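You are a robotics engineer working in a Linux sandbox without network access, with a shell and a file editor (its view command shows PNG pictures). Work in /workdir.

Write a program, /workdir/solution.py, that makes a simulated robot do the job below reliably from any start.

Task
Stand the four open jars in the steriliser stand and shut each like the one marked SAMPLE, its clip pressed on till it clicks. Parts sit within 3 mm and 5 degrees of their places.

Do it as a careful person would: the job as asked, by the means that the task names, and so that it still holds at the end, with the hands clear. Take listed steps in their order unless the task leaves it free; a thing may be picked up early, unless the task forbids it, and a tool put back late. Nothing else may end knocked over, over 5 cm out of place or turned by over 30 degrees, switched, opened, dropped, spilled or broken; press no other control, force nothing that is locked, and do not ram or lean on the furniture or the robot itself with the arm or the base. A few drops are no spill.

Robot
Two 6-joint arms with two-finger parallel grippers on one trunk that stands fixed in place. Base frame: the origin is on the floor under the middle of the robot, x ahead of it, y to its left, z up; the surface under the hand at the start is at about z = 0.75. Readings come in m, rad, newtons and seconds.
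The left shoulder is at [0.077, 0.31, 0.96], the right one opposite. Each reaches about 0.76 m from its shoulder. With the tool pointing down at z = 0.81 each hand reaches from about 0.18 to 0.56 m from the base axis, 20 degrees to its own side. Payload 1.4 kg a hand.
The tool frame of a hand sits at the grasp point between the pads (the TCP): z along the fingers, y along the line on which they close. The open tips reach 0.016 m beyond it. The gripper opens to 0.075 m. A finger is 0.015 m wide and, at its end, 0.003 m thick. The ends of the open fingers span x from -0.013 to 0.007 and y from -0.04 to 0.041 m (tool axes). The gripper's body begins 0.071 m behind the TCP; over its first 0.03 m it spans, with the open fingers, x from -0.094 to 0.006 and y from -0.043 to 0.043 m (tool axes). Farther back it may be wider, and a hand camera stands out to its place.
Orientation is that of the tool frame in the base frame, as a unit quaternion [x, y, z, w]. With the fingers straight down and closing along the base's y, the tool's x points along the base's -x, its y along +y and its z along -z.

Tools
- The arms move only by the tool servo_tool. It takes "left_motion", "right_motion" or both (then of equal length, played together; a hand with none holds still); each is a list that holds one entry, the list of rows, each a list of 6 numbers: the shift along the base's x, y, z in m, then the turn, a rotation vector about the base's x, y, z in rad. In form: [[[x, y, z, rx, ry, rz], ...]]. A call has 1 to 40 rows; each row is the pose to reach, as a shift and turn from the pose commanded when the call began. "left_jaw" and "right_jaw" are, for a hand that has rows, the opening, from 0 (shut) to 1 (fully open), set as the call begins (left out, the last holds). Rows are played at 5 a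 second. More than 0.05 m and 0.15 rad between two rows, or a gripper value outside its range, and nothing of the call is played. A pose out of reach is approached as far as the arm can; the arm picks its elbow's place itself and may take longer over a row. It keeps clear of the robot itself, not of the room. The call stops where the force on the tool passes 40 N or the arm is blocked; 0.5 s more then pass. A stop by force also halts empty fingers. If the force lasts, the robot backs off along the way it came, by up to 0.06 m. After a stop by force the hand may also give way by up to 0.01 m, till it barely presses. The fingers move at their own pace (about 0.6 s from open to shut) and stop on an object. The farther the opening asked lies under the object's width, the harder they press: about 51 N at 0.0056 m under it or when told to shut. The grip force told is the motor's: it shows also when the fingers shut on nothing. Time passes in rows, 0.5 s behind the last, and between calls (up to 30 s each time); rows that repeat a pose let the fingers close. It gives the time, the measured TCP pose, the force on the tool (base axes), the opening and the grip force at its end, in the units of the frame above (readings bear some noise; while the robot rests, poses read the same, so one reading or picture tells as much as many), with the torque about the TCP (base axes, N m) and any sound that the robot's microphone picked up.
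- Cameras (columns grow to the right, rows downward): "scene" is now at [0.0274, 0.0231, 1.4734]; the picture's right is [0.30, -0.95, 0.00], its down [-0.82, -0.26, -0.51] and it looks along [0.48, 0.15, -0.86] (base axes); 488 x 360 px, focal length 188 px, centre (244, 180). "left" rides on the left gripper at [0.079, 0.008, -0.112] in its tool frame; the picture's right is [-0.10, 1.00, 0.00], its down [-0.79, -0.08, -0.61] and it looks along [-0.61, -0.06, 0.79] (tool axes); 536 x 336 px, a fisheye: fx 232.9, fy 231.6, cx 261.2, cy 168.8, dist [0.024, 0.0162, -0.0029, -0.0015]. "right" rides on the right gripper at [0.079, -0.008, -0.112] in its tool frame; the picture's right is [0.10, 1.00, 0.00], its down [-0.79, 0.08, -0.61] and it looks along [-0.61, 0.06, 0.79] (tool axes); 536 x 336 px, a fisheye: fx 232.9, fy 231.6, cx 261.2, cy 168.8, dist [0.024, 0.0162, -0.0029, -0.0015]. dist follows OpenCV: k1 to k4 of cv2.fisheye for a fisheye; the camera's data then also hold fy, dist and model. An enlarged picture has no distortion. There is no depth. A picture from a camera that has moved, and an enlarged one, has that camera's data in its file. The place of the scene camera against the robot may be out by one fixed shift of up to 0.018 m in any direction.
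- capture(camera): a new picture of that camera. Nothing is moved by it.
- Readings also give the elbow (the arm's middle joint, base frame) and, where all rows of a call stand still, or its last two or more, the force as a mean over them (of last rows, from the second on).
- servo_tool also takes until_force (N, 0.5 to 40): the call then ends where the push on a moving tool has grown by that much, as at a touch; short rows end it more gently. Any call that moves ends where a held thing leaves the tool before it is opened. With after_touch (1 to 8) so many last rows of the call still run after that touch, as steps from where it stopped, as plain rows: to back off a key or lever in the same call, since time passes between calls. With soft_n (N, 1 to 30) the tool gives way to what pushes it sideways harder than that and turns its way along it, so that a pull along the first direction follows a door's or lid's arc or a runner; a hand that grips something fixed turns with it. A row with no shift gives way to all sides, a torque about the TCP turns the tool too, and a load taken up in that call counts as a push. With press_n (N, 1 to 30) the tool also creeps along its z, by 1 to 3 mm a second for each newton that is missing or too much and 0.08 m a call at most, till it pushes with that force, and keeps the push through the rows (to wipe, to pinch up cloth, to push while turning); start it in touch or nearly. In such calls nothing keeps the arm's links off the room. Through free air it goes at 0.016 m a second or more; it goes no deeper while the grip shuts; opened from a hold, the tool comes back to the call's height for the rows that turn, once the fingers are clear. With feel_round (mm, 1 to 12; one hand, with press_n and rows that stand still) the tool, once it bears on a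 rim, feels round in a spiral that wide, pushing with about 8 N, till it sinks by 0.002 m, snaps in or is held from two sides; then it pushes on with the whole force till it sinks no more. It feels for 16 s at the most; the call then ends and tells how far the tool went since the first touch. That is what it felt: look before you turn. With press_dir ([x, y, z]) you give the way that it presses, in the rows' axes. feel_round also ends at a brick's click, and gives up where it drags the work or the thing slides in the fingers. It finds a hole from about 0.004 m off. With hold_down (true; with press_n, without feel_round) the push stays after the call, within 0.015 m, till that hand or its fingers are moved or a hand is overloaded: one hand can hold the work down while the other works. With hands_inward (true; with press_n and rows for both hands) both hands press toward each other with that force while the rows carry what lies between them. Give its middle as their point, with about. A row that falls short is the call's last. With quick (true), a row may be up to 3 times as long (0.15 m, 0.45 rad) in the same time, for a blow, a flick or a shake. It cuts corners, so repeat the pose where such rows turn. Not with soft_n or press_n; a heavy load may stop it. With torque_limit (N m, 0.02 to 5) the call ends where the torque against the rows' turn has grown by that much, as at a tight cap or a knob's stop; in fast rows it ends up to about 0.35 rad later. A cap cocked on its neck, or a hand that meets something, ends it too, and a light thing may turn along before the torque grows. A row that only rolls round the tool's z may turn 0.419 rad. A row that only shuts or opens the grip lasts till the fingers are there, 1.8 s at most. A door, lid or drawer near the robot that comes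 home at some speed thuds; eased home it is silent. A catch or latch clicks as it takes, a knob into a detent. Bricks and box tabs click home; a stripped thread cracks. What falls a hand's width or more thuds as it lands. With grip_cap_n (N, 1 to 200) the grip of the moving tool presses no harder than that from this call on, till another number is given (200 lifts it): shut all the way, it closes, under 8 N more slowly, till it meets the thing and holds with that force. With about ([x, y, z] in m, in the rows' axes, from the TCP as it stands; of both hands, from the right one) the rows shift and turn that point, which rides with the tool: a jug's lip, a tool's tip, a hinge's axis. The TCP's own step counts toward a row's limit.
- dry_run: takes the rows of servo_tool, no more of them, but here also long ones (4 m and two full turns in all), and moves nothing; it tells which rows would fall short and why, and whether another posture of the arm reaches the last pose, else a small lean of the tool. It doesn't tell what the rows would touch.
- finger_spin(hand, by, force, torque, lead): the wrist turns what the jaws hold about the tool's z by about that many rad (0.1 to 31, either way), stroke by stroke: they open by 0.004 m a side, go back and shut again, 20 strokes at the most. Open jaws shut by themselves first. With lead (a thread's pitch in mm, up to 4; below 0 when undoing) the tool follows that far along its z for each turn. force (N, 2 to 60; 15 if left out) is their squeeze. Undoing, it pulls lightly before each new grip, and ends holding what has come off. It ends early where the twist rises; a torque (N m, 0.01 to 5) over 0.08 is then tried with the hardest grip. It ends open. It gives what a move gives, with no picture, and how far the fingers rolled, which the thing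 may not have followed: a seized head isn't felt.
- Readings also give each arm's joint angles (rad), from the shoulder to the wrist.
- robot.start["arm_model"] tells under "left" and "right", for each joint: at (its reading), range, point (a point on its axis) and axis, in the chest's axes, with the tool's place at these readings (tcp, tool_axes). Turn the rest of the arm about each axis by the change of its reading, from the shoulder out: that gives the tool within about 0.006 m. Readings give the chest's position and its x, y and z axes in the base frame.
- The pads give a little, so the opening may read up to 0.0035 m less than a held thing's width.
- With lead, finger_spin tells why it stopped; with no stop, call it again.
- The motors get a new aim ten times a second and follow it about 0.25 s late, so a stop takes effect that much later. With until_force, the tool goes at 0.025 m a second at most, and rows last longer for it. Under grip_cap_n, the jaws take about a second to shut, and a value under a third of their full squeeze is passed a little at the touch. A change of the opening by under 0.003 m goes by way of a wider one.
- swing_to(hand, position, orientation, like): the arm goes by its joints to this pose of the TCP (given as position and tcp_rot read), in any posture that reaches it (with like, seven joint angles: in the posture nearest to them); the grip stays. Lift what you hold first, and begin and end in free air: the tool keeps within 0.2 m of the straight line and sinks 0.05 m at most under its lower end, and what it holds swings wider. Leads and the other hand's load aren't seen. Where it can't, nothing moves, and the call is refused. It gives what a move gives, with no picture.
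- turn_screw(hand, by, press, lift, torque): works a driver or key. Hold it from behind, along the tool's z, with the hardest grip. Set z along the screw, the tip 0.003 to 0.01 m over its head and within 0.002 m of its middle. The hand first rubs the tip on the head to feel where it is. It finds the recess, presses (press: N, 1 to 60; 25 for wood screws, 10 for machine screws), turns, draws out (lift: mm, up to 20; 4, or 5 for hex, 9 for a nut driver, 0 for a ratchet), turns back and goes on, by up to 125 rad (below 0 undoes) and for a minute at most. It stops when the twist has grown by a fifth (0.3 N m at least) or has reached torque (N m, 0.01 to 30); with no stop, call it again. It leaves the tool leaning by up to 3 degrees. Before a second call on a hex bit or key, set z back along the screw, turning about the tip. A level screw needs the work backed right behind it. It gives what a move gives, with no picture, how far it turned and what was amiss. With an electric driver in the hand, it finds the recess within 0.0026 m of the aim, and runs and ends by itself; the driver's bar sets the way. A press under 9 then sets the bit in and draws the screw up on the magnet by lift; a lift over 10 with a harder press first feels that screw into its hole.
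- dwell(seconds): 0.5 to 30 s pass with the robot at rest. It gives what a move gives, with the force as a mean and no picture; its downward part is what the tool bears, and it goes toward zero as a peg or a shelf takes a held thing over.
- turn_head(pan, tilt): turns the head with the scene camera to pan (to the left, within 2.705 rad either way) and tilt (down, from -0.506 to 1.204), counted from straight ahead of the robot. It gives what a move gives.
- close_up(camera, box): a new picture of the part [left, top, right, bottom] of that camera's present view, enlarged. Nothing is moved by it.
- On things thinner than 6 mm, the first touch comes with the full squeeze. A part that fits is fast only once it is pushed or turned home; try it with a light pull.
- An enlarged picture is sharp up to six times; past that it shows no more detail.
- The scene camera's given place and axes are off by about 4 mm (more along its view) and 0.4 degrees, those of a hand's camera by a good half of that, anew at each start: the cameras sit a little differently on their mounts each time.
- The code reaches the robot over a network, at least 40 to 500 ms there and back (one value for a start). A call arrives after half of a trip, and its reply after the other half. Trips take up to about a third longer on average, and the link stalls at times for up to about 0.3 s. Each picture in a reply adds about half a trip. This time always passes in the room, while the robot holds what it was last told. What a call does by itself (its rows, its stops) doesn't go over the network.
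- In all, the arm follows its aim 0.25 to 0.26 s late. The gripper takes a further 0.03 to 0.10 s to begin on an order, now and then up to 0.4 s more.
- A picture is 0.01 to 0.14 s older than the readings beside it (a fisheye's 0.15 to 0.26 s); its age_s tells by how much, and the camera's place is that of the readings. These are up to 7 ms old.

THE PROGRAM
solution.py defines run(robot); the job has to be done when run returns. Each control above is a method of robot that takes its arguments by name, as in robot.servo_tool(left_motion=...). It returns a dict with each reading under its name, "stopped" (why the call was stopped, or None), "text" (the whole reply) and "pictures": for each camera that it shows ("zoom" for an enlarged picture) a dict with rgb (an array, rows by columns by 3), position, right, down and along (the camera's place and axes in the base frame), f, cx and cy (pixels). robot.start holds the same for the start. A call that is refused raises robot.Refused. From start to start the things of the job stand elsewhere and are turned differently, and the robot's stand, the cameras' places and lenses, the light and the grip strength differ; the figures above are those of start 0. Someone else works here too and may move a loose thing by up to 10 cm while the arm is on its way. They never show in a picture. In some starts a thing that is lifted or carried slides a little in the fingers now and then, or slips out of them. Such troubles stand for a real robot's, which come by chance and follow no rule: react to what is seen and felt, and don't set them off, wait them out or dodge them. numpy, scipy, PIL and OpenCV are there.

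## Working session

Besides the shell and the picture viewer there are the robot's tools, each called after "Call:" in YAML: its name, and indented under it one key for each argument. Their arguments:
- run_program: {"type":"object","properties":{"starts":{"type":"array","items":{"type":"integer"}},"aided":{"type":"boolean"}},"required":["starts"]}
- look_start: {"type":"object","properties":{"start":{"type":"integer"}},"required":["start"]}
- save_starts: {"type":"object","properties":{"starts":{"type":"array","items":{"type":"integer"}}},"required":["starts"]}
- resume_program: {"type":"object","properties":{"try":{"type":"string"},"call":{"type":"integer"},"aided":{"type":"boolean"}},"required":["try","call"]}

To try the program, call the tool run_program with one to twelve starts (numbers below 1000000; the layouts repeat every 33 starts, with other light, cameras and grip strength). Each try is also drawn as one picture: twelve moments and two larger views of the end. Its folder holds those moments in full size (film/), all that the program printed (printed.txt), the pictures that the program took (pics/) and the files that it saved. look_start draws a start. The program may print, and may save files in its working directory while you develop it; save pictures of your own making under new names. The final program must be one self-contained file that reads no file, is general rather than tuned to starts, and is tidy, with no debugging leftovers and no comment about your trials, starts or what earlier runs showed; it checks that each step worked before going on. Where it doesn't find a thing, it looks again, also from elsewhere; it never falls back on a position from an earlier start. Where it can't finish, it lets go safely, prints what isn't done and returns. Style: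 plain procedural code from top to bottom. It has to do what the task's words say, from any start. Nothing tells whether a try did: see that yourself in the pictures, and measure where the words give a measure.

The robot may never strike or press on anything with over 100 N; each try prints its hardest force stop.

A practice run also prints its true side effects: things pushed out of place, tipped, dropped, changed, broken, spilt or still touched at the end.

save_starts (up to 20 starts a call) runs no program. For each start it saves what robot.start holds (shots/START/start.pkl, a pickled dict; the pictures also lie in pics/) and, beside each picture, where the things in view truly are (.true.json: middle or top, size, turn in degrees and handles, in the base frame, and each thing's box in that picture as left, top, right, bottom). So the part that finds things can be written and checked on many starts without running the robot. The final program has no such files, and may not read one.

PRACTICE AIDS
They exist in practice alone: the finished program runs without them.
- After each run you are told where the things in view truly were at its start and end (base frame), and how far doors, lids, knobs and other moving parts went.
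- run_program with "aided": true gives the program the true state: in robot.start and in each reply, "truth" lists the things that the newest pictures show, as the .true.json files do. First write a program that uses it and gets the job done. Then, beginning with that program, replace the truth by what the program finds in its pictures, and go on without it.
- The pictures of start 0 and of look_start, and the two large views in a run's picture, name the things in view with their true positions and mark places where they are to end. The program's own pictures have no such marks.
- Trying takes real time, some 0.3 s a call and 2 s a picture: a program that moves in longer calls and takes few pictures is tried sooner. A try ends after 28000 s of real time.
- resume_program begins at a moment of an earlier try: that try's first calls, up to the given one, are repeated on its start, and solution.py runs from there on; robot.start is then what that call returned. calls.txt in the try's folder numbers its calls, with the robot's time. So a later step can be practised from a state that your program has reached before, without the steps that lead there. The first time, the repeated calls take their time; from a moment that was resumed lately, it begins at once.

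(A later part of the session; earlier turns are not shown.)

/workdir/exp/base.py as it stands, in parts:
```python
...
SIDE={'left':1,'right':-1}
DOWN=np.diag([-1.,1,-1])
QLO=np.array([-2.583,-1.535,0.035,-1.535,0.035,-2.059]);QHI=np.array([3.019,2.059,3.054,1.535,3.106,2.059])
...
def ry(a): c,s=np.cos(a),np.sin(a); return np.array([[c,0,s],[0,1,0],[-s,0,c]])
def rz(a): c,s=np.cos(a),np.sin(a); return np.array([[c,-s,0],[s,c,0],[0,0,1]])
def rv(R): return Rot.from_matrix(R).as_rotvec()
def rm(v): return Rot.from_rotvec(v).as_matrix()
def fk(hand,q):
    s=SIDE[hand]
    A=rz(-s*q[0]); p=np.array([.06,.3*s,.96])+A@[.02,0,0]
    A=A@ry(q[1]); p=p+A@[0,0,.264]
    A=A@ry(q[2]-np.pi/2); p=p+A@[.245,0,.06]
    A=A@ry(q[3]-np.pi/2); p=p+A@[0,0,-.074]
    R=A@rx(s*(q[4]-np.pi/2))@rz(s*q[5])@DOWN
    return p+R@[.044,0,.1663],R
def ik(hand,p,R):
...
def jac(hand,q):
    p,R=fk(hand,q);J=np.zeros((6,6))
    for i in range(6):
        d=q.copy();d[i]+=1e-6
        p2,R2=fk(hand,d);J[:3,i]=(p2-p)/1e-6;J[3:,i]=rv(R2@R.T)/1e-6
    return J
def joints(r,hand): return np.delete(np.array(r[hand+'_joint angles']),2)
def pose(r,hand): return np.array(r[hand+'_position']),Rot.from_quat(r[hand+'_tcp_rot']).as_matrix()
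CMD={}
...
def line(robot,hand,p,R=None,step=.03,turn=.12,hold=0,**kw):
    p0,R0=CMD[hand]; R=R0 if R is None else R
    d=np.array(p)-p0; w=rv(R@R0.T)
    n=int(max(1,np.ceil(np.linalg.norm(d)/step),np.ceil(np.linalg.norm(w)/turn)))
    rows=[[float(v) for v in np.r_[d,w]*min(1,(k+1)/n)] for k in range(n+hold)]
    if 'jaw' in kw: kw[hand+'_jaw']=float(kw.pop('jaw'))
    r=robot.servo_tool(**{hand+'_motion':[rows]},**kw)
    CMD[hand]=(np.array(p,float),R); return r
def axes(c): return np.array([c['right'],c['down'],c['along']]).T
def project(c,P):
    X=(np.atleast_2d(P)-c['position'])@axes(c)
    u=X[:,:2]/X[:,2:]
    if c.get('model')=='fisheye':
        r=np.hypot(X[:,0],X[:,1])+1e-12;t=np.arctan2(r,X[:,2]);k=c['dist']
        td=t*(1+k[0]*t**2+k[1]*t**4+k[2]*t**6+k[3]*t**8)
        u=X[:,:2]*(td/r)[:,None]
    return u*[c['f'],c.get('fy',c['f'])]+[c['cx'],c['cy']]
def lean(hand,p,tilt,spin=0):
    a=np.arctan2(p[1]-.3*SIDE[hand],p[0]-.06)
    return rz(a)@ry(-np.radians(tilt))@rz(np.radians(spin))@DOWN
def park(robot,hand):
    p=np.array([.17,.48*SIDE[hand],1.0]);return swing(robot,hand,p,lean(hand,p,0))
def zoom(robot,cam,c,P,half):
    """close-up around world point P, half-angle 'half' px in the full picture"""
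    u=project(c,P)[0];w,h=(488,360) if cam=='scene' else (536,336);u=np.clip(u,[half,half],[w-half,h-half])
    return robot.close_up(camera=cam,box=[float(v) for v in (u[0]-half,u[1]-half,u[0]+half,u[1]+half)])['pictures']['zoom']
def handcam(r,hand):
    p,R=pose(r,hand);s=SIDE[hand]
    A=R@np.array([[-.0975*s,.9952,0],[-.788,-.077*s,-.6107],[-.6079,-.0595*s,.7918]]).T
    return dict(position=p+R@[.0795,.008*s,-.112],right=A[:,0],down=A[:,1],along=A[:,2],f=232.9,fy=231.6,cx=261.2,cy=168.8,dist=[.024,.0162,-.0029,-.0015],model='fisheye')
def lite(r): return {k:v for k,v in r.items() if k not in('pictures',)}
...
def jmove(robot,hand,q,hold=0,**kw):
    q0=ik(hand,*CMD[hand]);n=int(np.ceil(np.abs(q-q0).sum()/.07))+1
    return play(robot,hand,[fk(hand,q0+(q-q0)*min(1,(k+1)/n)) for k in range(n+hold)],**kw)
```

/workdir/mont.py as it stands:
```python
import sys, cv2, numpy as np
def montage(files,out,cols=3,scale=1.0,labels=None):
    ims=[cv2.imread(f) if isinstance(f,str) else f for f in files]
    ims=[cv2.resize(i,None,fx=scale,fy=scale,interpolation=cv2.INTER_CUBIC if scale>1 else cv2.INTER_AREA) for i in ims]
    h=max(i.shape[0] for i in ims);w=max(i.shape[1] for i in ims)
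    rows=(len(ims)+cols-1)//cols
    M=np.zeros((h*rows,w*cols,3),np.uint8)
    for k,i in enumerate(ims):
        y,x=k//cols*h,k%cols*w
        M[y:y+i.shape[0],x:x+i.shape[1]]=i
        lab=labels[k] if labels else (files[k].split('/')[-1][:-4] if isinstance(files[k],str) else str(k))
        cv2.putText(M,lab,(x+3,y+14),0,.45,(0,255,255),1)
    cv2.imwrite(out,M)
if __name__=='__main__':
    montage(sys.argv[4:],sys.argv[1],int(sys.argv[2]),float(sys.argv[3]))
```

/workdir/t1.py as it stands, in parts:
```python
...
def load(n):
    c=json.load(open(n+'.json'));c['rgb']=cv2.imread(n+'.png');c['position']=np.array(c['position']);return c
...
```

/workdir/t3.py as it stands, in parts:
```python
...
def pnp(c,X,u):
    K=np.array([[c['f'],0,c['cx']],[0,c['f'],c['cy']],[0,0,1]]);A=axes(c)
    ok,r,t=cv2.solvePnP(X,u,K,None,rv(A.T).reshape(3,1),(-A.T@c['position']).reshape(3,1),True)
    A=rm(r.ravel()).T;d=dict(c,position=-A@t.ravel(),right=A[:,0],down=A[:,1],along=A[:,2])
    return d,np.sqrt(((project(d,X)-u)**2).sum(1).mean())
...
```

View /workdir/pics/m.png

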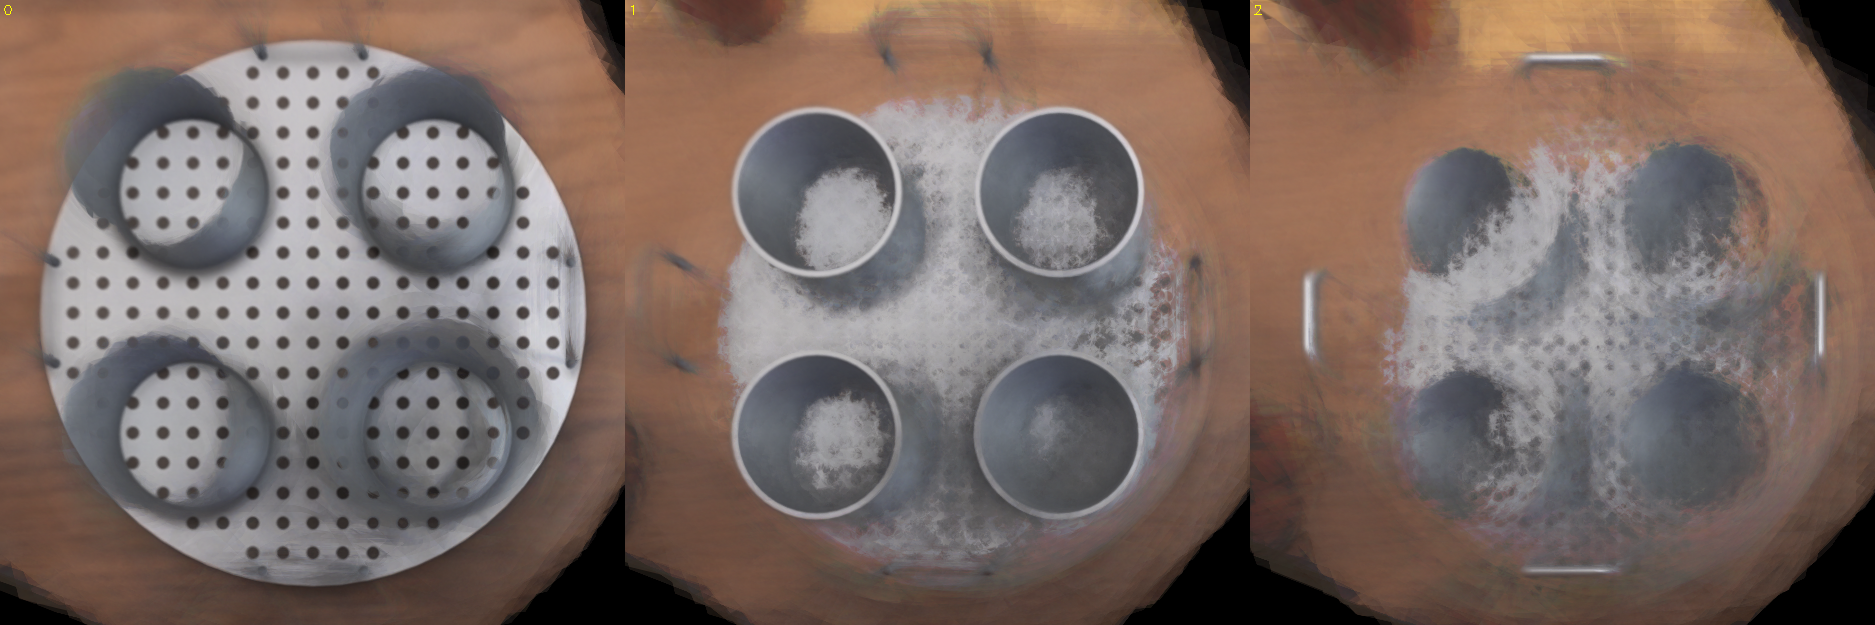

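```bash
cd /workdir; cat > t4.py <<'E'
from t3 import *
from scipy.optimize import least_squares
from t2b import fineq
res=pickle.load(open('pics/cal.pkl','rb'));S=np.array([.406,.11,.765])
def grav(hand,q):
    # gravity torque per joint of rough link masses
    s=SIDE[hand];A=rz(-s*q[0]);p1=np.array([.06,.3*s,.96])+A@[.02,0,0];ay=A[:,1]
    A=A@ry(q[1]);p2=p1+A@[0,0,.264];A=A@ry(q[2]-np.pi/2);p3=p2+A@[.245,0,.06];A=A@ry(q[3]-np.pi/2);p4=p3+A@[0,0,-.074]
    p,R=fk(hand,q);ms=[(1.47,(p1+p2)/2),(.98,(p2+p3)/2),(.47,p3*.3+p4*.7+A[:,0]*.04),(.4,p4),(.7,p+R@[-.035,0,-.09])]
    ax=[None,ay,ay,ay,s*A[:,0],-s*R[:,2]];ps=[None,p1,p2,p3,p4,p4];t=np.zeros(6)
    for j in range(1,6): t[j]=sum(np.cross(c-ps[j],[0,0,-9.81*m])@ax[j] for m,c in ms[min(j-1,4):])
    return t
for hand in SIDE:
    D=[]
    for h,r,q,c,d,e,G,u in res:
        if h!=hand: continue
        X=np.c_[G+S[:2],np.full(len(G),.765)]
        for it in range(3):
            er=np.linalg.norm(project(d,X)-u,axis=1);k=er<max(.3,2*np.median(er));d,e=pnp(d,X[k],u[k])
        qm=fineq(r,h);p,R=fk(h,qm)
        D.append((qm,grav(h,qm),np.clip((q-qm)/[.005,.015,.012,.015,.012,.01],-1,1),d,R.T@(c['position']-p),R.T@axes(c),e))
    print(hand,'px',np.mean([x[-1] for x in D]),'mount sd',np.std([x[4] for x in D],0)*1000)
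    mp=np.mean([x[4] for x in D],0);mR=Rot.from_matrix([x[5] for x in D]).mean().as_matrix()
    def f(x,use,full=False):
        out=[]
        for qm,g,sg,d,_,_,_ in D:
            p,R=fk(hand,qm+x[:6]+use[0]*x[6:12]*g+use[1]*x[12:18]*sg+use[2]*x[28:34]*np.tanh(g/.1))
            cp=p+R@(mp+x[18:21]);cR=R@mR@rm(x[21:24])
            dp=cp-(S+x[25:28]+(d['position']-S)*(1+x[24]));dr=rv(cR@axes(d).T)
            at=R@([0,0,0]-mp)
            out.append(np.r_[(dp+np.cross(dr,at))*1000,np.degrees(dr)*4])
        out=np.array(out)
        if full: return out
        return np.r_[out.ravel(),x[:6]/.05*.4,x[6:12]/.05*.4,x[12:18]/.05*.4,x[18:21]/.003*.4,x[21:24]/.005*.4,x[25:28]/.0005*.4,x[28:]/.05*.4]
    for use in ((0,0,0),(1,0,0),(1,1,0),(1,1,1)):
        x=least_squares(f,np.zeros(34),args=(use,),x_scale=.01).x;o=f(x,use,True)
        print(use,'rms mm',o[:,:3].std(0).round(2),'deg',(o[:,3:].std(0)/4).round(3),'scale',x[24].round(4))
        print('   off',(x[:6]*1e3).round(1),'comp',(x[6:12]*1e3).round(1),'dir',(x[12:18]*1e3).round(1),'gsign',(x[28:]*1e3).round(1),'mount',(x[18:24]*1e3).round(1))
    print('grav range',np.min([x[1] for x in D],0),np.max([x[1] for x in D],0))
E
cat > t2b.py <<'E'
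exec(open('exp/base.py').read())
def fineq(r,hand):
    q=joints(r,hand);p,R=pose(r,hand);p0,R0=fk(hand,q);J=jac(hand,q)
    A=np.vstack([np.eye(6)/.0004,J[:3]/.0001,J[3:]/.0006]);b=np.r_[np.zeros(6),(p-p0)/.0001,rv(R@R0.T)/.0006]
    return q+np.linalg.lstsq(A,b,rcond=None)[0]
E
python3 t4.py
```

```text
left px 0.12458865941573118 mount sd [0.4743 0.3114 0.1818]
(0, 0, 0) rms mm [0.51 0.65 0.41] deg [0.185 0.165 0.166] scale -0.0043
   off [ 14.9  -4.4  22.5 -31.1  34.8  -8.7] comp [-0. -0. -0. -0. -0.  0.] dir [ 0. -0.  0.  0. -0. -0.] gsign [0. 0. 0. 0. 0. 0.] mount [ 0.8  0.1 -0.5  0.3 -2.4 -1.8]
(1, 0, 0) rms mm [0.48 0.6  0.39] deg [0.147 0.13  0.164] scale 0.0024
   off [ 15.1 -11.9  89.8 -23.8  35.   -8.4] comp [  0.    0.4 -14.4  21.8  23.8 -25.2] dir [ 0.  0. -0. -0.  0.  0.] gsign [0. 0. 0. 0. 0. 0.] mount [ 1.9  0.2  0.4  0.7 -2.4 -1.9]
(1, 1, 0) rms mm [0.2  0.24 0.26] deg [0.077 0.057 0.071] scale -0.0039
   off [ 14.4 -10.1  12.1 -20.5  34.9  -9.1] comp [-0.   0.6 -0.4 10.4 -0.2 -6. ] dir [-2.8 -1.3 -0.9 -2.7 -2.6 -1.1] gsign [0. 0. 0. 0. 0. 0.] mount [ 1.3  0.2  1.7 -0.2 -2.4 -1.8]
(1, 1, 1) rms mm [0.18 0.22 0.25] deg [0.076 0.057 0.07 ] scale -0.0036
   off [ 14.4  -4.8   7.9 -20.7  34.9  -9.1] comp [-0.   0.6 -1.2  6.8 -3.1 -1.2] dir [-2.8 -1.2 -0.7 -2.6 -2.5 -1.1] gsign [  0.   -4.8   7.9   1.3   0.7 -12. ] mount [ 1.4  0.2  1.6  0.  -2.4 -1.8]
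grav range [ 0.      6.1917  4.8514 -0.1304 -0.1392 -0.0025] [ 0.     11.4184  5.3168  0.5555  0.1063  0.0027]
right px 0.11614295841713443 mount sd [0.4512 0.4067 0.1846]
(0, 0, 0) rms mm [0.92 0.74 1.01] deg [0.172 0.085 0.12 ] scale 0.0067
   off [ 17.5 -18.6  20.9 -36.1  25.7  21.5] comp [ 0. -0. -0. -0.  0.  0.] dir [ 0. -0.  0.  0. -0.  0.] gsign [0. 0. 0. 0. 0. 0.] mount [ 4.7  1.1  1.4  2.2 -5.  -4.1]
(1, 0, 0) rms mm [0.96 0.7  0.97] deg [0.144 0.09  0.12 ] scale 0.0038
   off [ 17.7 -22.8 -17.5 -32.3  25.7  21.7] comp [ 0.   0.3  5.6 16.1 42.9 -0.8] dir [ 0. -0. -0. -0. -0.  0.] gsign [0. 0. 0. 0. 0. 0.] mount [ 4.6  1.1  4.5  0.3 -5.2 -4.2]
(1, 1, 0) rms mm [0.47 0.33 0.79] deg [0.086 0.1   0.077] scale -0.0081
   off [ 17.1 -16.5  -6.8 -30.1  25.3  21.8] comp [-0.   0.5  1.9 17.4 40.7 -2.3] dir [-3.  -0.9  0.4 -0.5 -1.8 -1.8] gsign [0. 0. 0. 0. 0. 0.] mount [ 3.6  1.2  6.2 -0.7 -5.5 -4.5]
(1, 1, 1) rms mm [0.47 0.33 0.79] deg [0.086 0.103 0.076] scale -0.0082
   off [ 17.1  -8.4  -3.8 -21.3  25.3  21.8] comp [ 0.   0.5  2.  18.5  2.9 -0.8] dir [-3.  -0.9  0.4 -0.5 -1.7 -1.9] gsign [ 0.  -8.4 -3.8 -8.8  4.8 -8.3] mount [ 3.6  1.2  6.3 -0.9 -5.5 -4.5]
grav range [ 0.      9.9467  5.2338  0.196  -0.0482 -0.0021] [ 0.     12.6211  5.5338  0.4867  0.0675  0.0016]
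```

```bash
cd /workdir
cat > exp/e2.py <<'E'
def view(robot,hand,P,dist,tilt,head,half,out,off=(0,0,0)):
    a=np.arctan2(P[1]-.3*SIDE[hand],P[0]-.06)
    R=rz(a+np.radians(head))@ry(-np.radians(tilt))@DOWN
    look=R@[-.54,-.055*SIDE[hand],.84]
    p=np.array(P)-look*dist-R@[.079,.008*SIDE[hand],-.112]
    q=ik(hand,p,R)
    if q is None or (q<QLO).any() or (q>QHI).any(): print('no',P,q);return
    up=ik(hand,p+[0,0,.06],R)
    p0,R0=CMD[hand]
    if p0[2]<.93: line(robot,hand,p0+[0,0,.05])
    if up is not None and p[2]<.93: jmove(robot,hand,up)
    r=jmove(robot,hand,q,hold=3)
    t=time.time()
    out.append((hand,lite(r),q,zoom(robot,hand,handcam(r,hand),P,half)))
    out[-1][1]['real']=(t,time.time())
def run(robot):
    out=[]
    park(robot,'right');park(robot,'left')
    view(robot,'right',[.465,-.28,.875],.21,52,0,55,out)
    view(robot,'right',[.465,-.28,.875],.21,52,-60,55,out)
    view(robot,'right',[.342,-.177,.77],.19,30,0,50,out)
    view(robot,'right',[.423,-.138,.785],.20,35,-20,55,out)
    view(robot,'right',[.423,-.138,.785],.20,-15,-20,55,out)
    p=np.array([.17,-.48,1.0]);jmove(robot,'right',ik('right',p,lean('right',p,0)))
    view(robot,'left',[.578,.218,.80],.21,45,20,60,out)
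    view(robot,'left',[.337,.285,.836],.19,-25,0,50,out)
    view(robot,'left',[.348,.475,.777],.19,-25,0,55,out)
    pickle.dump(out,open('e2.pkl','wb'))
E
cat exp/base.py exp/e2.py > solution.py
```

```text
(no output)
```

Call:
run_program:
  starts: [3,36]

```text
start 3: the program ran to its end; ended at 133 s after 40 calls; force stops 0; side effects: none; picture: runs/010_start3/film.png
truly, at the start (base frame, m): steriliser stand middle [0.406, 0.11, 0.783], turned -90.0 degrees; ratatouille jar middle [0.337, 0.285, 0.799], turned -94.0 degrees; orange rubber ring middle [0.274, 0.474, 0.777], turned 90.0 degrees; glass jar lid middle [0.342, -0.177, 0.769], turned -173.0 degrees; ratatouille jar middle [0.241, 0.288, 0.799], turned -6.0 degrees; orange rubber ring middle [0.348, 0.475, 0.777], turned 105.0 degrees; glass jar lid middle [0.249, -0.093, 0.769], turned 110.0 degrees; ratatouille jar middle [0.578, 0.218, 0.787], turned -115.0 degrees; orange rubber ring middle [0.422, 0.475, 0.777], turned 120.0 degrees; glass jar lid middle [0.581, -0.105, 0.757], turned 142.0 degrees; ratatouille jar middle [0.222, 0.121, 0.799], turned 28.0 degrees; orange rubber ring middle [0.496, 0.475, 0.777], turned 135.0 degrees; glass jar lid middle [0.578, -0.206, 0.757], turned 180.0 degrees; steel spring clip middle [0.497, -0.071, 0.783], turned 119.0 degrees; steel spring clip middle [0.423, -0.138, 0.783], turned 82.0 degrees; steel spring clip middle [0.591, -0.013, 0.771], turned 121.0 degrees
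truly, at the end (base frame, m): steriliser stand middle [0.406, 0.11, 0.783], turned -90.0 degrees; ratatouille jar middle [0.337, 0.285, 0.799], turned -94.0 degrees; orange rubber ring middle [0.274, 0.474, 0.777], turned 90.0 degrees; glass jar lid middle [0.342, -0.177, 0.769], turned -173.0 degrees; ratatouille jar middle [0.241, 0.288, 0.799], turned -6.0 degrees; orange rubber ring middle [0.348, 0.475, 0.777], turned 105.0 degrees; glass jar lid middle [0.249, -0.093, 0.769], turned 110.0 degrees; ratatouille jar middle [0.637, 0.238, 0.787], turned -111.0 degrees; orange rubber ring middle [0.422, 0.475, 0.777], turned 120.0 degrees; glass jar lid middle [0.581, -0.105, 0.757], turned 142.0 degrees; ratatouille jar middle [0.222, 0.121, 0.799], turned 28.0 degrees; orange rubber ring middle [0.496, 0.475, 0.777], turned 135.0 degrees; glass jar lid middle [0.578, -0.206, 0.757], turned 180.0 degrees; steel spring clip middle [0.497, -0.071, 0.783], turned 119.0 degrees; steel spring clip middle [0.423, -0.138, 0.783], turned 82.0 degrees; steel spring clip middle [0.591, -0.013, 0.771], turned 121.0 degrees

start 36: the program ran to its end; ended at 138 s after 40 calls; force stops 0; side effects: none; picture: runs/010_start36/film.png
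truly, at the start (base frame, m): steriliser stand middle [0.406, 0.11, 0.783], turned -90.0 degrees; ratatouille jar middle [0.337, 0.285, 0.799], turned -94.0 degrees; orange rubber ring middle [0.274, 0.474, 0.777], turned 90.0 degrees; glass jar lid middle [0.342, -0.177, 0.769], turned -173.0 degrees; ratatouille jar middle [0.241, 0.288, 0.799], turned -6.0 degrees; orange rubber ring middle [0.348, 0.475, 0.777], turned 105.0 degrees; glass jar lid middle [0.249, -0.093, 0.769], turned 110.0 degrees; ratatouille jar middle [0.578, 0.218, 0.787], turned -115.0 degrees; orange rubber ring middle [0.422, 0.475, 0.777], turned 120.0 degrees; glass jar lid middle [0.581, -0.105, 0.757], turned 142.0 degrees; ratatouille jar middle [0.222, 0.121, 0.799], turned 28.0 degrees; orange rubber ring middle [0.496, 0.475, 0.777], turned 135.0 degrees; glass jar lid middle [0.578, -0.206, 0.757], turned 180.0 degrees; steel spring clip middle [0.497, -0.071, 0.783], turned 119.0 degrees; steel spring clip middle [0.423, -0.138, 0.783], turned 82.0 degrees; steel spring clip middle [0.591, -0.013, 0.771], turned 121.0 degrees
truly, at the end (base frame, m): steriliser stand middle [0.406, 0.11, 0.783], turned -90.0 degrees; ratatouille jar middle [0.337, 0.285, 0.799], turned -94.0 degrees; orange rubber ring middle [0.274, 0.474, 0.777], turned 90.0 degrees; glass jar lid middle [0.342, -0.177, 0.769], turned -173.0 degrees; ratatouille jar middle [0.241, 0.288, 0.799], turned -6.0 degrees; orange rubber ring middle [0.348, 0.475, 0.777], turned 105.0 degrees; glass jar lid middle [0.249, -0.093, 0.769], turned 110.0 degrees; ratatouille jar middle [0.578, 0.218, 0.787], turned -115.0 degrees; orange rubber ring middle [0.422, 0.475, 0.777], turned 120.0 degrees; glass jar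 lid middle [0.581, -0.105, 0.757], turned 142.0 degrees; ratatouille jar middle [0.222, 0.121, 0.799], turned 28.0 degrees; orange rubber ring middle [0.496, 0.475, 0.777], turned 135.0 degrees; glass jar lid middle [0.578, -0.206, 0.757], turned 180.0 degrees; steel spring clip middle [0.497, -0.071, 0.783], turned 119.0 degrees; steel spring clip middle [0.423, -0.138, 0.783], turned 82.0 degrees; steel spring clip middle [0.591, -0.013, 0.771], turned 121.0 degrees
```

```bash
cd /workdir; python3 - <<'E'
import pickle,glob,cv2
from mont import montage
for d in sorted(glob.glob('runs/010*')):
    o=pickle.load(open(d+'/e2.pkl','rb'));print(d,[(x[1]['time_s'],round(x[1]['real'][0]%1000,1),round(x[1]['real'][1]-x[1]['real'][0],1)) for x in o],[x[3]['f'] for x in o])
o=pickle.load(open('runs/010_start3/e2.pkl','rb'))
montage([x[3]['rgb'][::-1,::-1,::-1].copy() for x in o],'pics/m.png',4,.95)
E
```

```text
runs/010_start3 [(17.2, 736.7, 1.8), (37.4, 754.4, 1.5), (56.1, 772.7, 1.7), (65.1, 783.8, 1.1), (82.9, 801.2, 1.3), (110.0, 830.5, 1.5), (124.6, 846.1, 1.4), (132.8, 855.3, 1.3)] [1073.9, 1070.4, 1191.6, 1071.5, 1071.5, 970.6, 1176.2, 1061.3]
runs/010_start36 [(17.7, 736.3, 2.0), (38.5, 754.0, 1.7), (57.9, 774.6, 1.8), (67.3, 785.7, 1.3), (85.8, 803.2, 1.4), (113.9, 832.7, 1.6), (129.1, 848.2, 1.4), (137.7, 857.5, 1.3)] [1073.9, 1071.5, 1187.4, 1069.3, 1070.4, 968.8, 1173.4, 1062.4]
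```

View /workdir/pics/m.png

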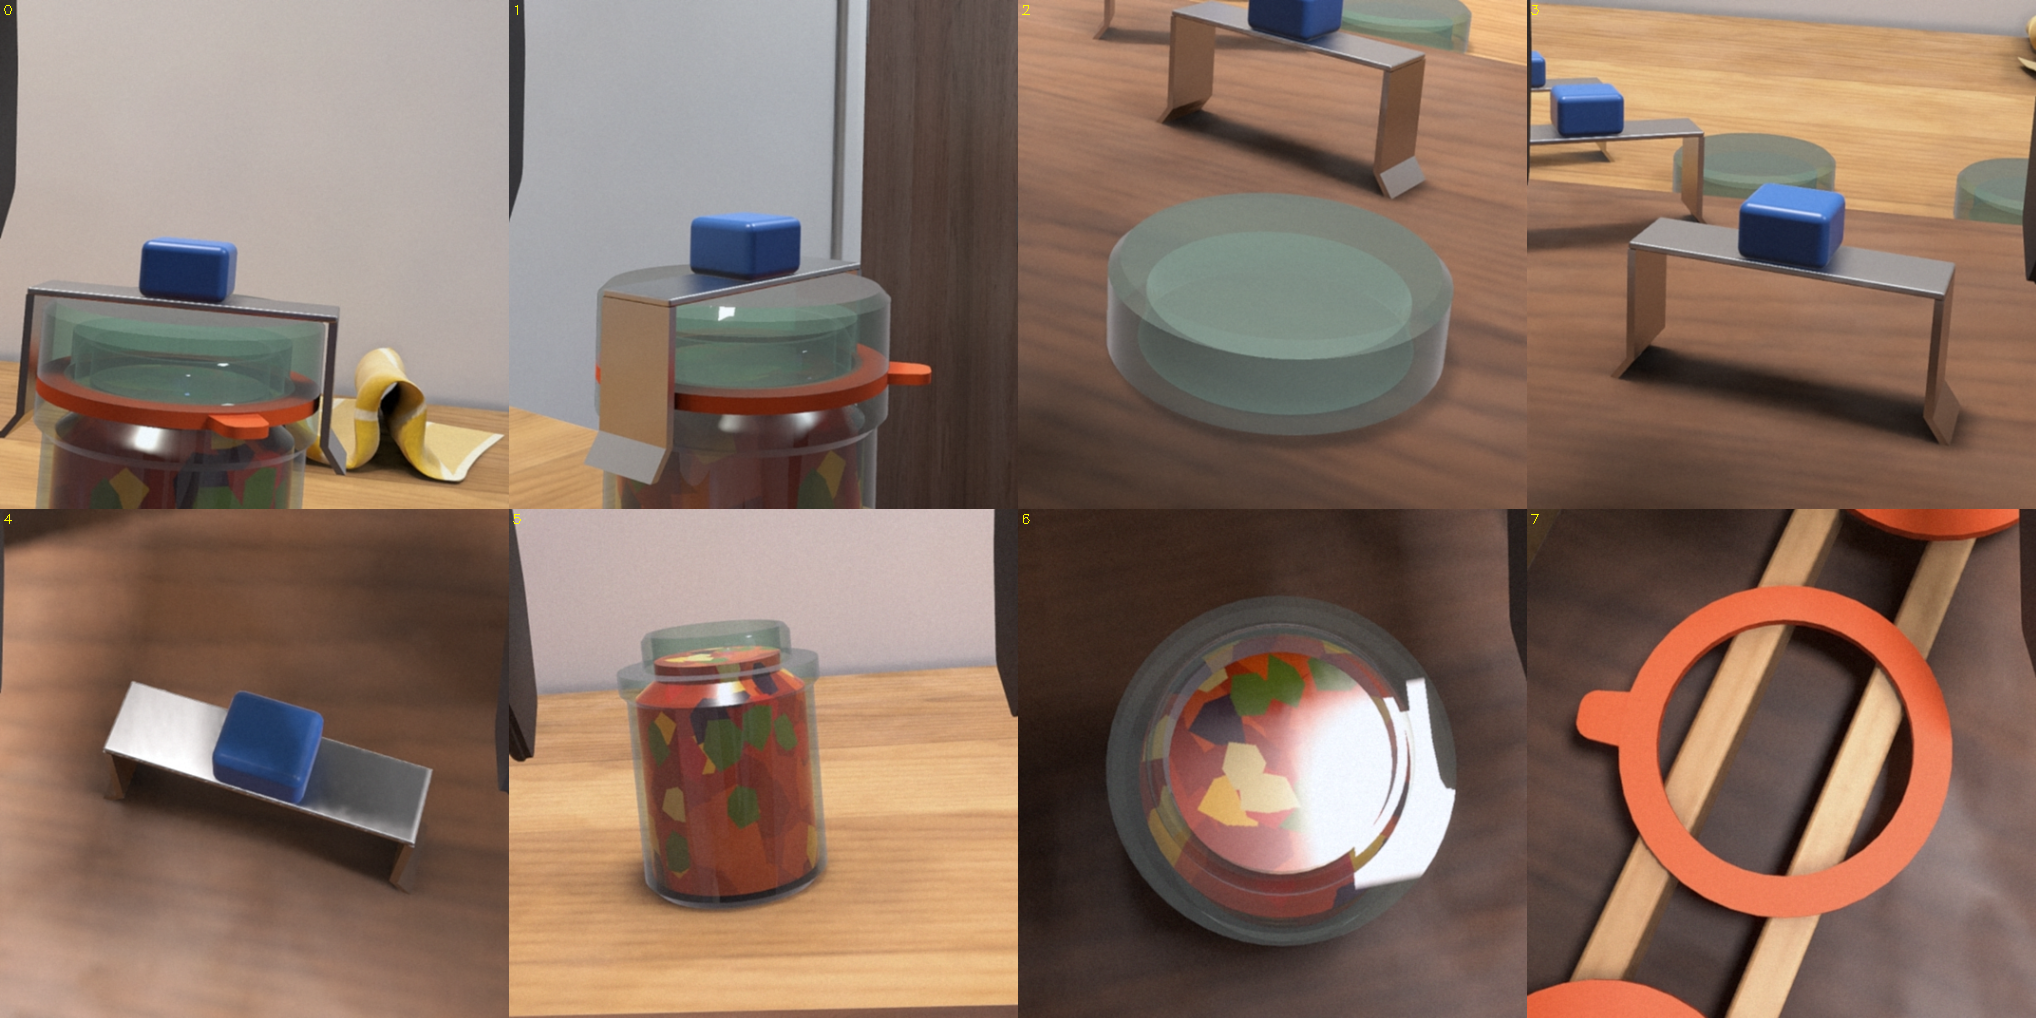

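```bash
cd /workdir; cat > t5.py <<'E'
from t2b import *
from mont import montage
OFF={'left':np.array([14.9,-4.4,22.5,-31.1,34.8,-8.7])/1e3,'right':np.array([17.5,-18.6,20.9,-36.1,25.7,21.5])/1e3}
MNT={'left':np.array([.8,.1,-.5,.3,-2.4,-1.8])/1e3,'right':np.array([4.7,1.1,1.4,2.2,-5,-4.1])/1e3}
def truecam(h,r,c):
    q=fineq(r,h);p,R=fk(h,q);mp=R.T@(c['position']-p);mR=R.T@axes(c)
    p,R=fk(h,q+OFF[h]);A=R@mR@rm(MNT[h][3:])
    return dict(c,position=p+R@(mp+MNT[h][:3]),right=A[:,0],down=A[:,1],along=A[:,2])
def side(c,P,e1,e2,w,h0,h1,res=.0001):
    A,B=np.meshgrid(np.arange(-w,w,res),np.arange(h1,h0,-res))
    X=P+A[...,None]*e1+B[...,None]*e2
    u=(project(c,X.reshape(-1,3))-.5).reshape(A.shape+(2,)).astype(np.float32)
    im=cv2.remap(c['rgb'],u[...,0],u[...,1],cv2.INTER_CUBIC)[...,::-1].copy();o=im.copy()
    for t in range(-100,100,5):
        X=int((t/1000+w)/res);Y=int((h1-t/1000)/res)
        cv2.line(o,(X,0),(X,2000),(0,255,0));cv2.line(o,(0,Y),(2000,Y),(0,255,0))
        cv2.putText(im,str(t),(X-8,30),0,.4,(255,0,0));cv2.putText(o,str(t),(X-8,30),0,.4,(255,0,0));cv2.putText(im,str(t),(2,Y),0,.4,(255,0,0));cv2.putText(o,str(t),(2,Y),0,.4,(255,0,0))
    return cv2.addWeighted(im,.7,o,.3,0)
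if __name__=='__main__':
  o=pickle.load(open('runs/010_start3/e2.pkl','rb'));C=[truecam(h,r,c) for h,r,q,c in o]
  def facing(c,P): v=P-c['position'];e=np.array([v[1],-v[0],0]);return e/np.linalg.norm(e)
  Z=np.array([0,0,1.])
  ims=[]
  P=np.array([.637,.238,.75]);ims.append(side(C[5],P,facing(C[5],P),Z,.04,-.005,.082))
  # sample: triangulate knob top centre
  def ray(c,u): u=(536-np.array(u)/.95);d=axes(c)@np.r_[(u-[c['cx'],c['cy']])/c['f'],1];return d/np.linalg.norm(d)
  A=0;b=0
  for c,u in ((C[0],(189,241)),(C[1],(745-509,219))):
      d=ray(c,u);M=np.eye(3)-np.outer(d,d);A=A+M;b=b+M@c['position']
  K=np.linalg.solve(A,b);print('knob top',K)
  ims.append(side(C[0],K,facing(C[0],K),Z,.04,-.06,.005))
  P=np.array([.423,-.138,.762]);a=np.radians(82);e=np.array([np.cos(a),np.sin(a),0]);n=np.array([-np.sin(a),np.cos(a),0])
  ims.append(side(C[3],P+n*.008,-e,Z,.04,-.005,.05))
  P=np.array([.348,.475,.779]);ims.append(side(C[7],P,np.array([0,-1.,0]),np.array([1.,0,0]),.04,-.035,.035))
  montage(ims,'pics/m.png',2)
E
python3 t5.py
```

```text
knob top [ 0.4674 -0.2642  0.8809]
```

View /workdir/pics/m.png

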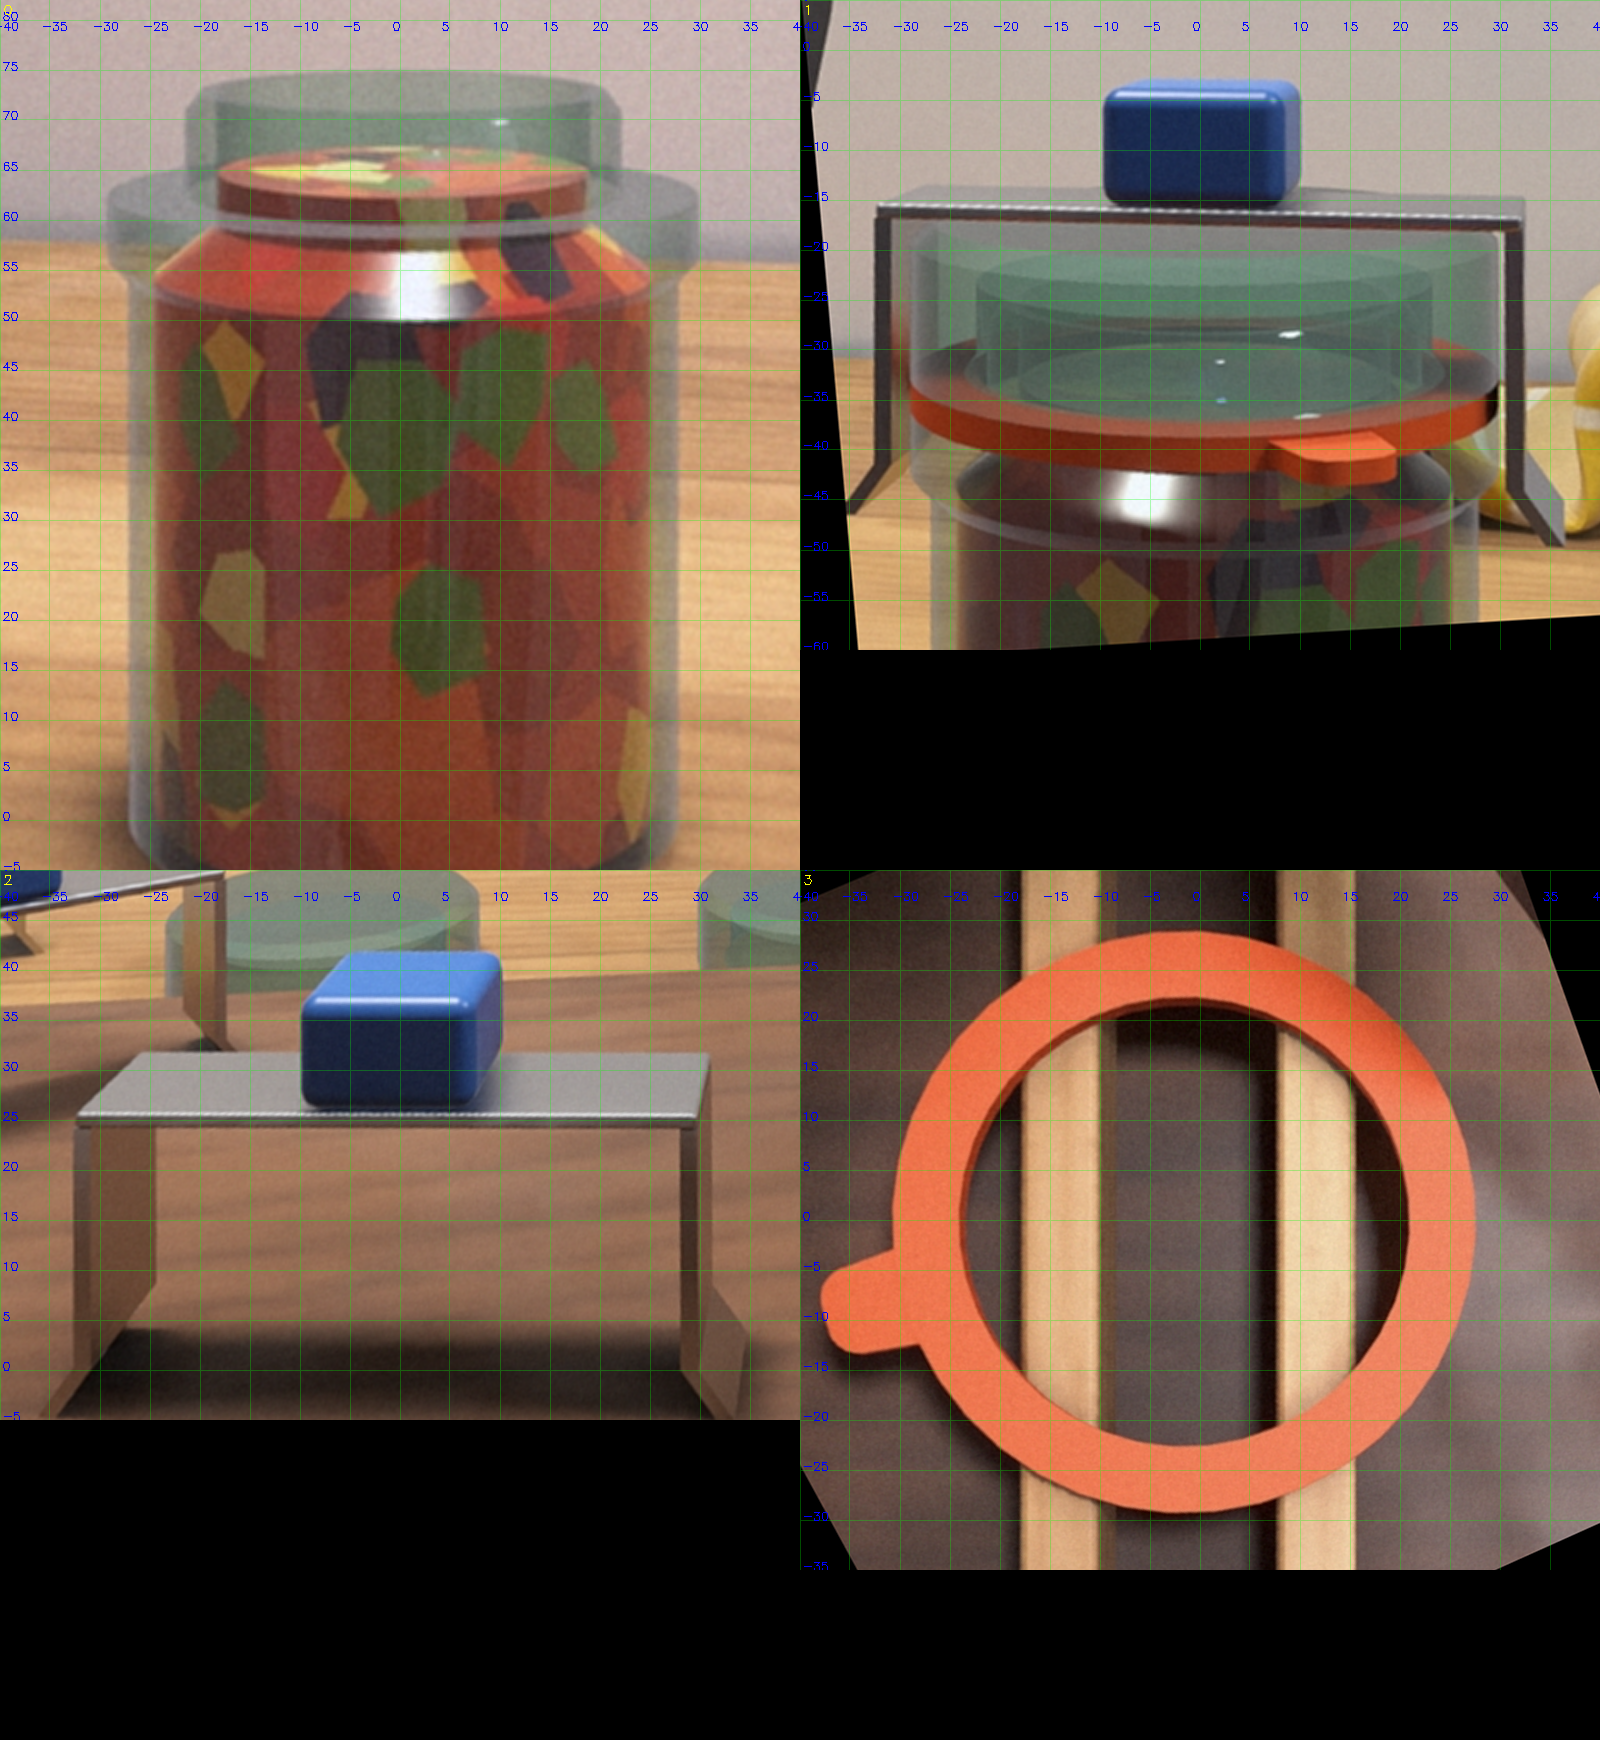

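```bash
cd /workdir
cat > exp/e3.py <<'E'
def run(robot):
    out=[];hand='left'
    park(robot,'left')
    rng=np.random.default_rng(0)
    for p,t in (([.45,.11,.93],10),([.58,.11,.93],35)):
        p=np.array(p);q=ik(hand,p,lean(hand,p,t));r=jmove(robot,hand,q);out.append((q.copy(),lite(r),'go'))
        s=np.array([1,1,1,1,1,1.]);band=np.array([.012,.055,.04,.05,.042,.032]);st=np.array([.001,.002,.002,.003,.003,.003])
        for rep in range(2):
            s=-s*[1,1,1,1,1,1] if rep else np.array([1,1,-1,1,1,1.])
            q=q+s*band*(.8 if rep else 1.3);r=line(robot,hand,*fk(hand,q));out.append((q.copy(),lite(r),'rev'))
            for k in range(14):
                q=q+s*st;r=line(robot,hand,*fk(hand,q));out.append((q.copy(),lite(r),'st'))
            r=robot.dwell(seconds=2);out.append((q.copy(),lite(r),'dw'))
    pickle.dump(out,open('e3.pkl','wb'))
E
cat exp/base.py exp/e3.py > solution.py
```

```text
(no output)
```

Call:
run_program:
  starts: [7]

```text
start 7: the program ran to its end; ended at 73 s after 68 calls; force stops 0; side effects: none; picture: runs/011_start7/film.png
truly, at the start (base frame, m): steriliser stand middle [0.51, 0.16, 0.783], turned -90.0 degrees; ratatouille jar middle [0.334, 0.357, 0.799], turned 12.0 degrees; orange rubber ring middle [0.379, 0.525, 0.777], turned 90.0 degrees; glass jar lid middle [0.349, 0.098, 0.769], turned 126.0 degrees; ratatouille jar middle [0.697, 0.361, 0.787], turned 142.0 degrees; orange rubber ring middle [0.453, 0.525, 0.777], turned 105.0 degrees; glass jar lid middle [0.324, -0.097, 0.769], turned 110.0 degrees; ratatouille jar middle [0.677, 0.208, 0.787], turned -79.0 degrees; orange rubber ring middle [0.527, 0.525, 0.777], turned 120.0 degrees; glass jar lid middle [0.462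, -0.006, 0.769], turned -139.0 degrees; ratatouille jar middle [0.518, 0.351, 0.799], turned 53.0 degrees; orange rubber ring middle [0.601, 0.525, 0.777], turned 135.0 degrees; glass jar lid middle [0.459, -0.129, 0.769], turned -102.0 degrees; steel spring clip middle [0.32, 0.19, 0.783], turned -76.0 degrees; steel spring clip middle [0.603, -0.015, 0.783], turned -22.0 degrees; steel spring clip middle [0.696, -0.14, 0.771], turned -10.0 degrees
truly, at the end (base frame, m): steriliser stand middle [0.51, 0.16, 0.783], turned -90.0 degrees; ratatouille jar middle [0.334, 0.357, 0.799], turned 12.0 degrees; orange rubber ring middle [0.379, 0.525, 0.777], turned 90.0 degrees; glass jar lid middle [0.349, 0.098, 0.769], turned 126.0 degrees; ratatouille jar middle [0.697, 0.361, 0.787], turned 142.0 degrees; orange rubber ring middle [0.453, 0.525, 0.777], turned 105.0 degrees; glass jar lid middle [0.324, -0.097, 0.769], turned 110.0 degrees; ratatouille jar middle [0.677, 0.208, 0.787], turned -79.0 degrees; orange rubber ring middle [0.527, 0.525, 0.777], turned 120.0 degrees; glass jar lid middle [0.462, -0.006, 0.769], turned -139.0 degrees; ratatouille jar middle [0.518, 0.351, 0.799], turned 53.0 degrees; orange rubber ring middle [0.601, 0.525, 0.777], turned 135.0 degrees; glass jar lid middle [0.459, -0.129, 0.769], turned -102.0 degrees; steel spring clip middle [0.32, 0.19, 0.783], turned -76.0 degrees; steel spring clip middle [0.603, -0.015, 0.783], turned -22.0 degrees; steel spring clip middle [0.696, -0.14, 0.771], turned -10.0 degrees
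```

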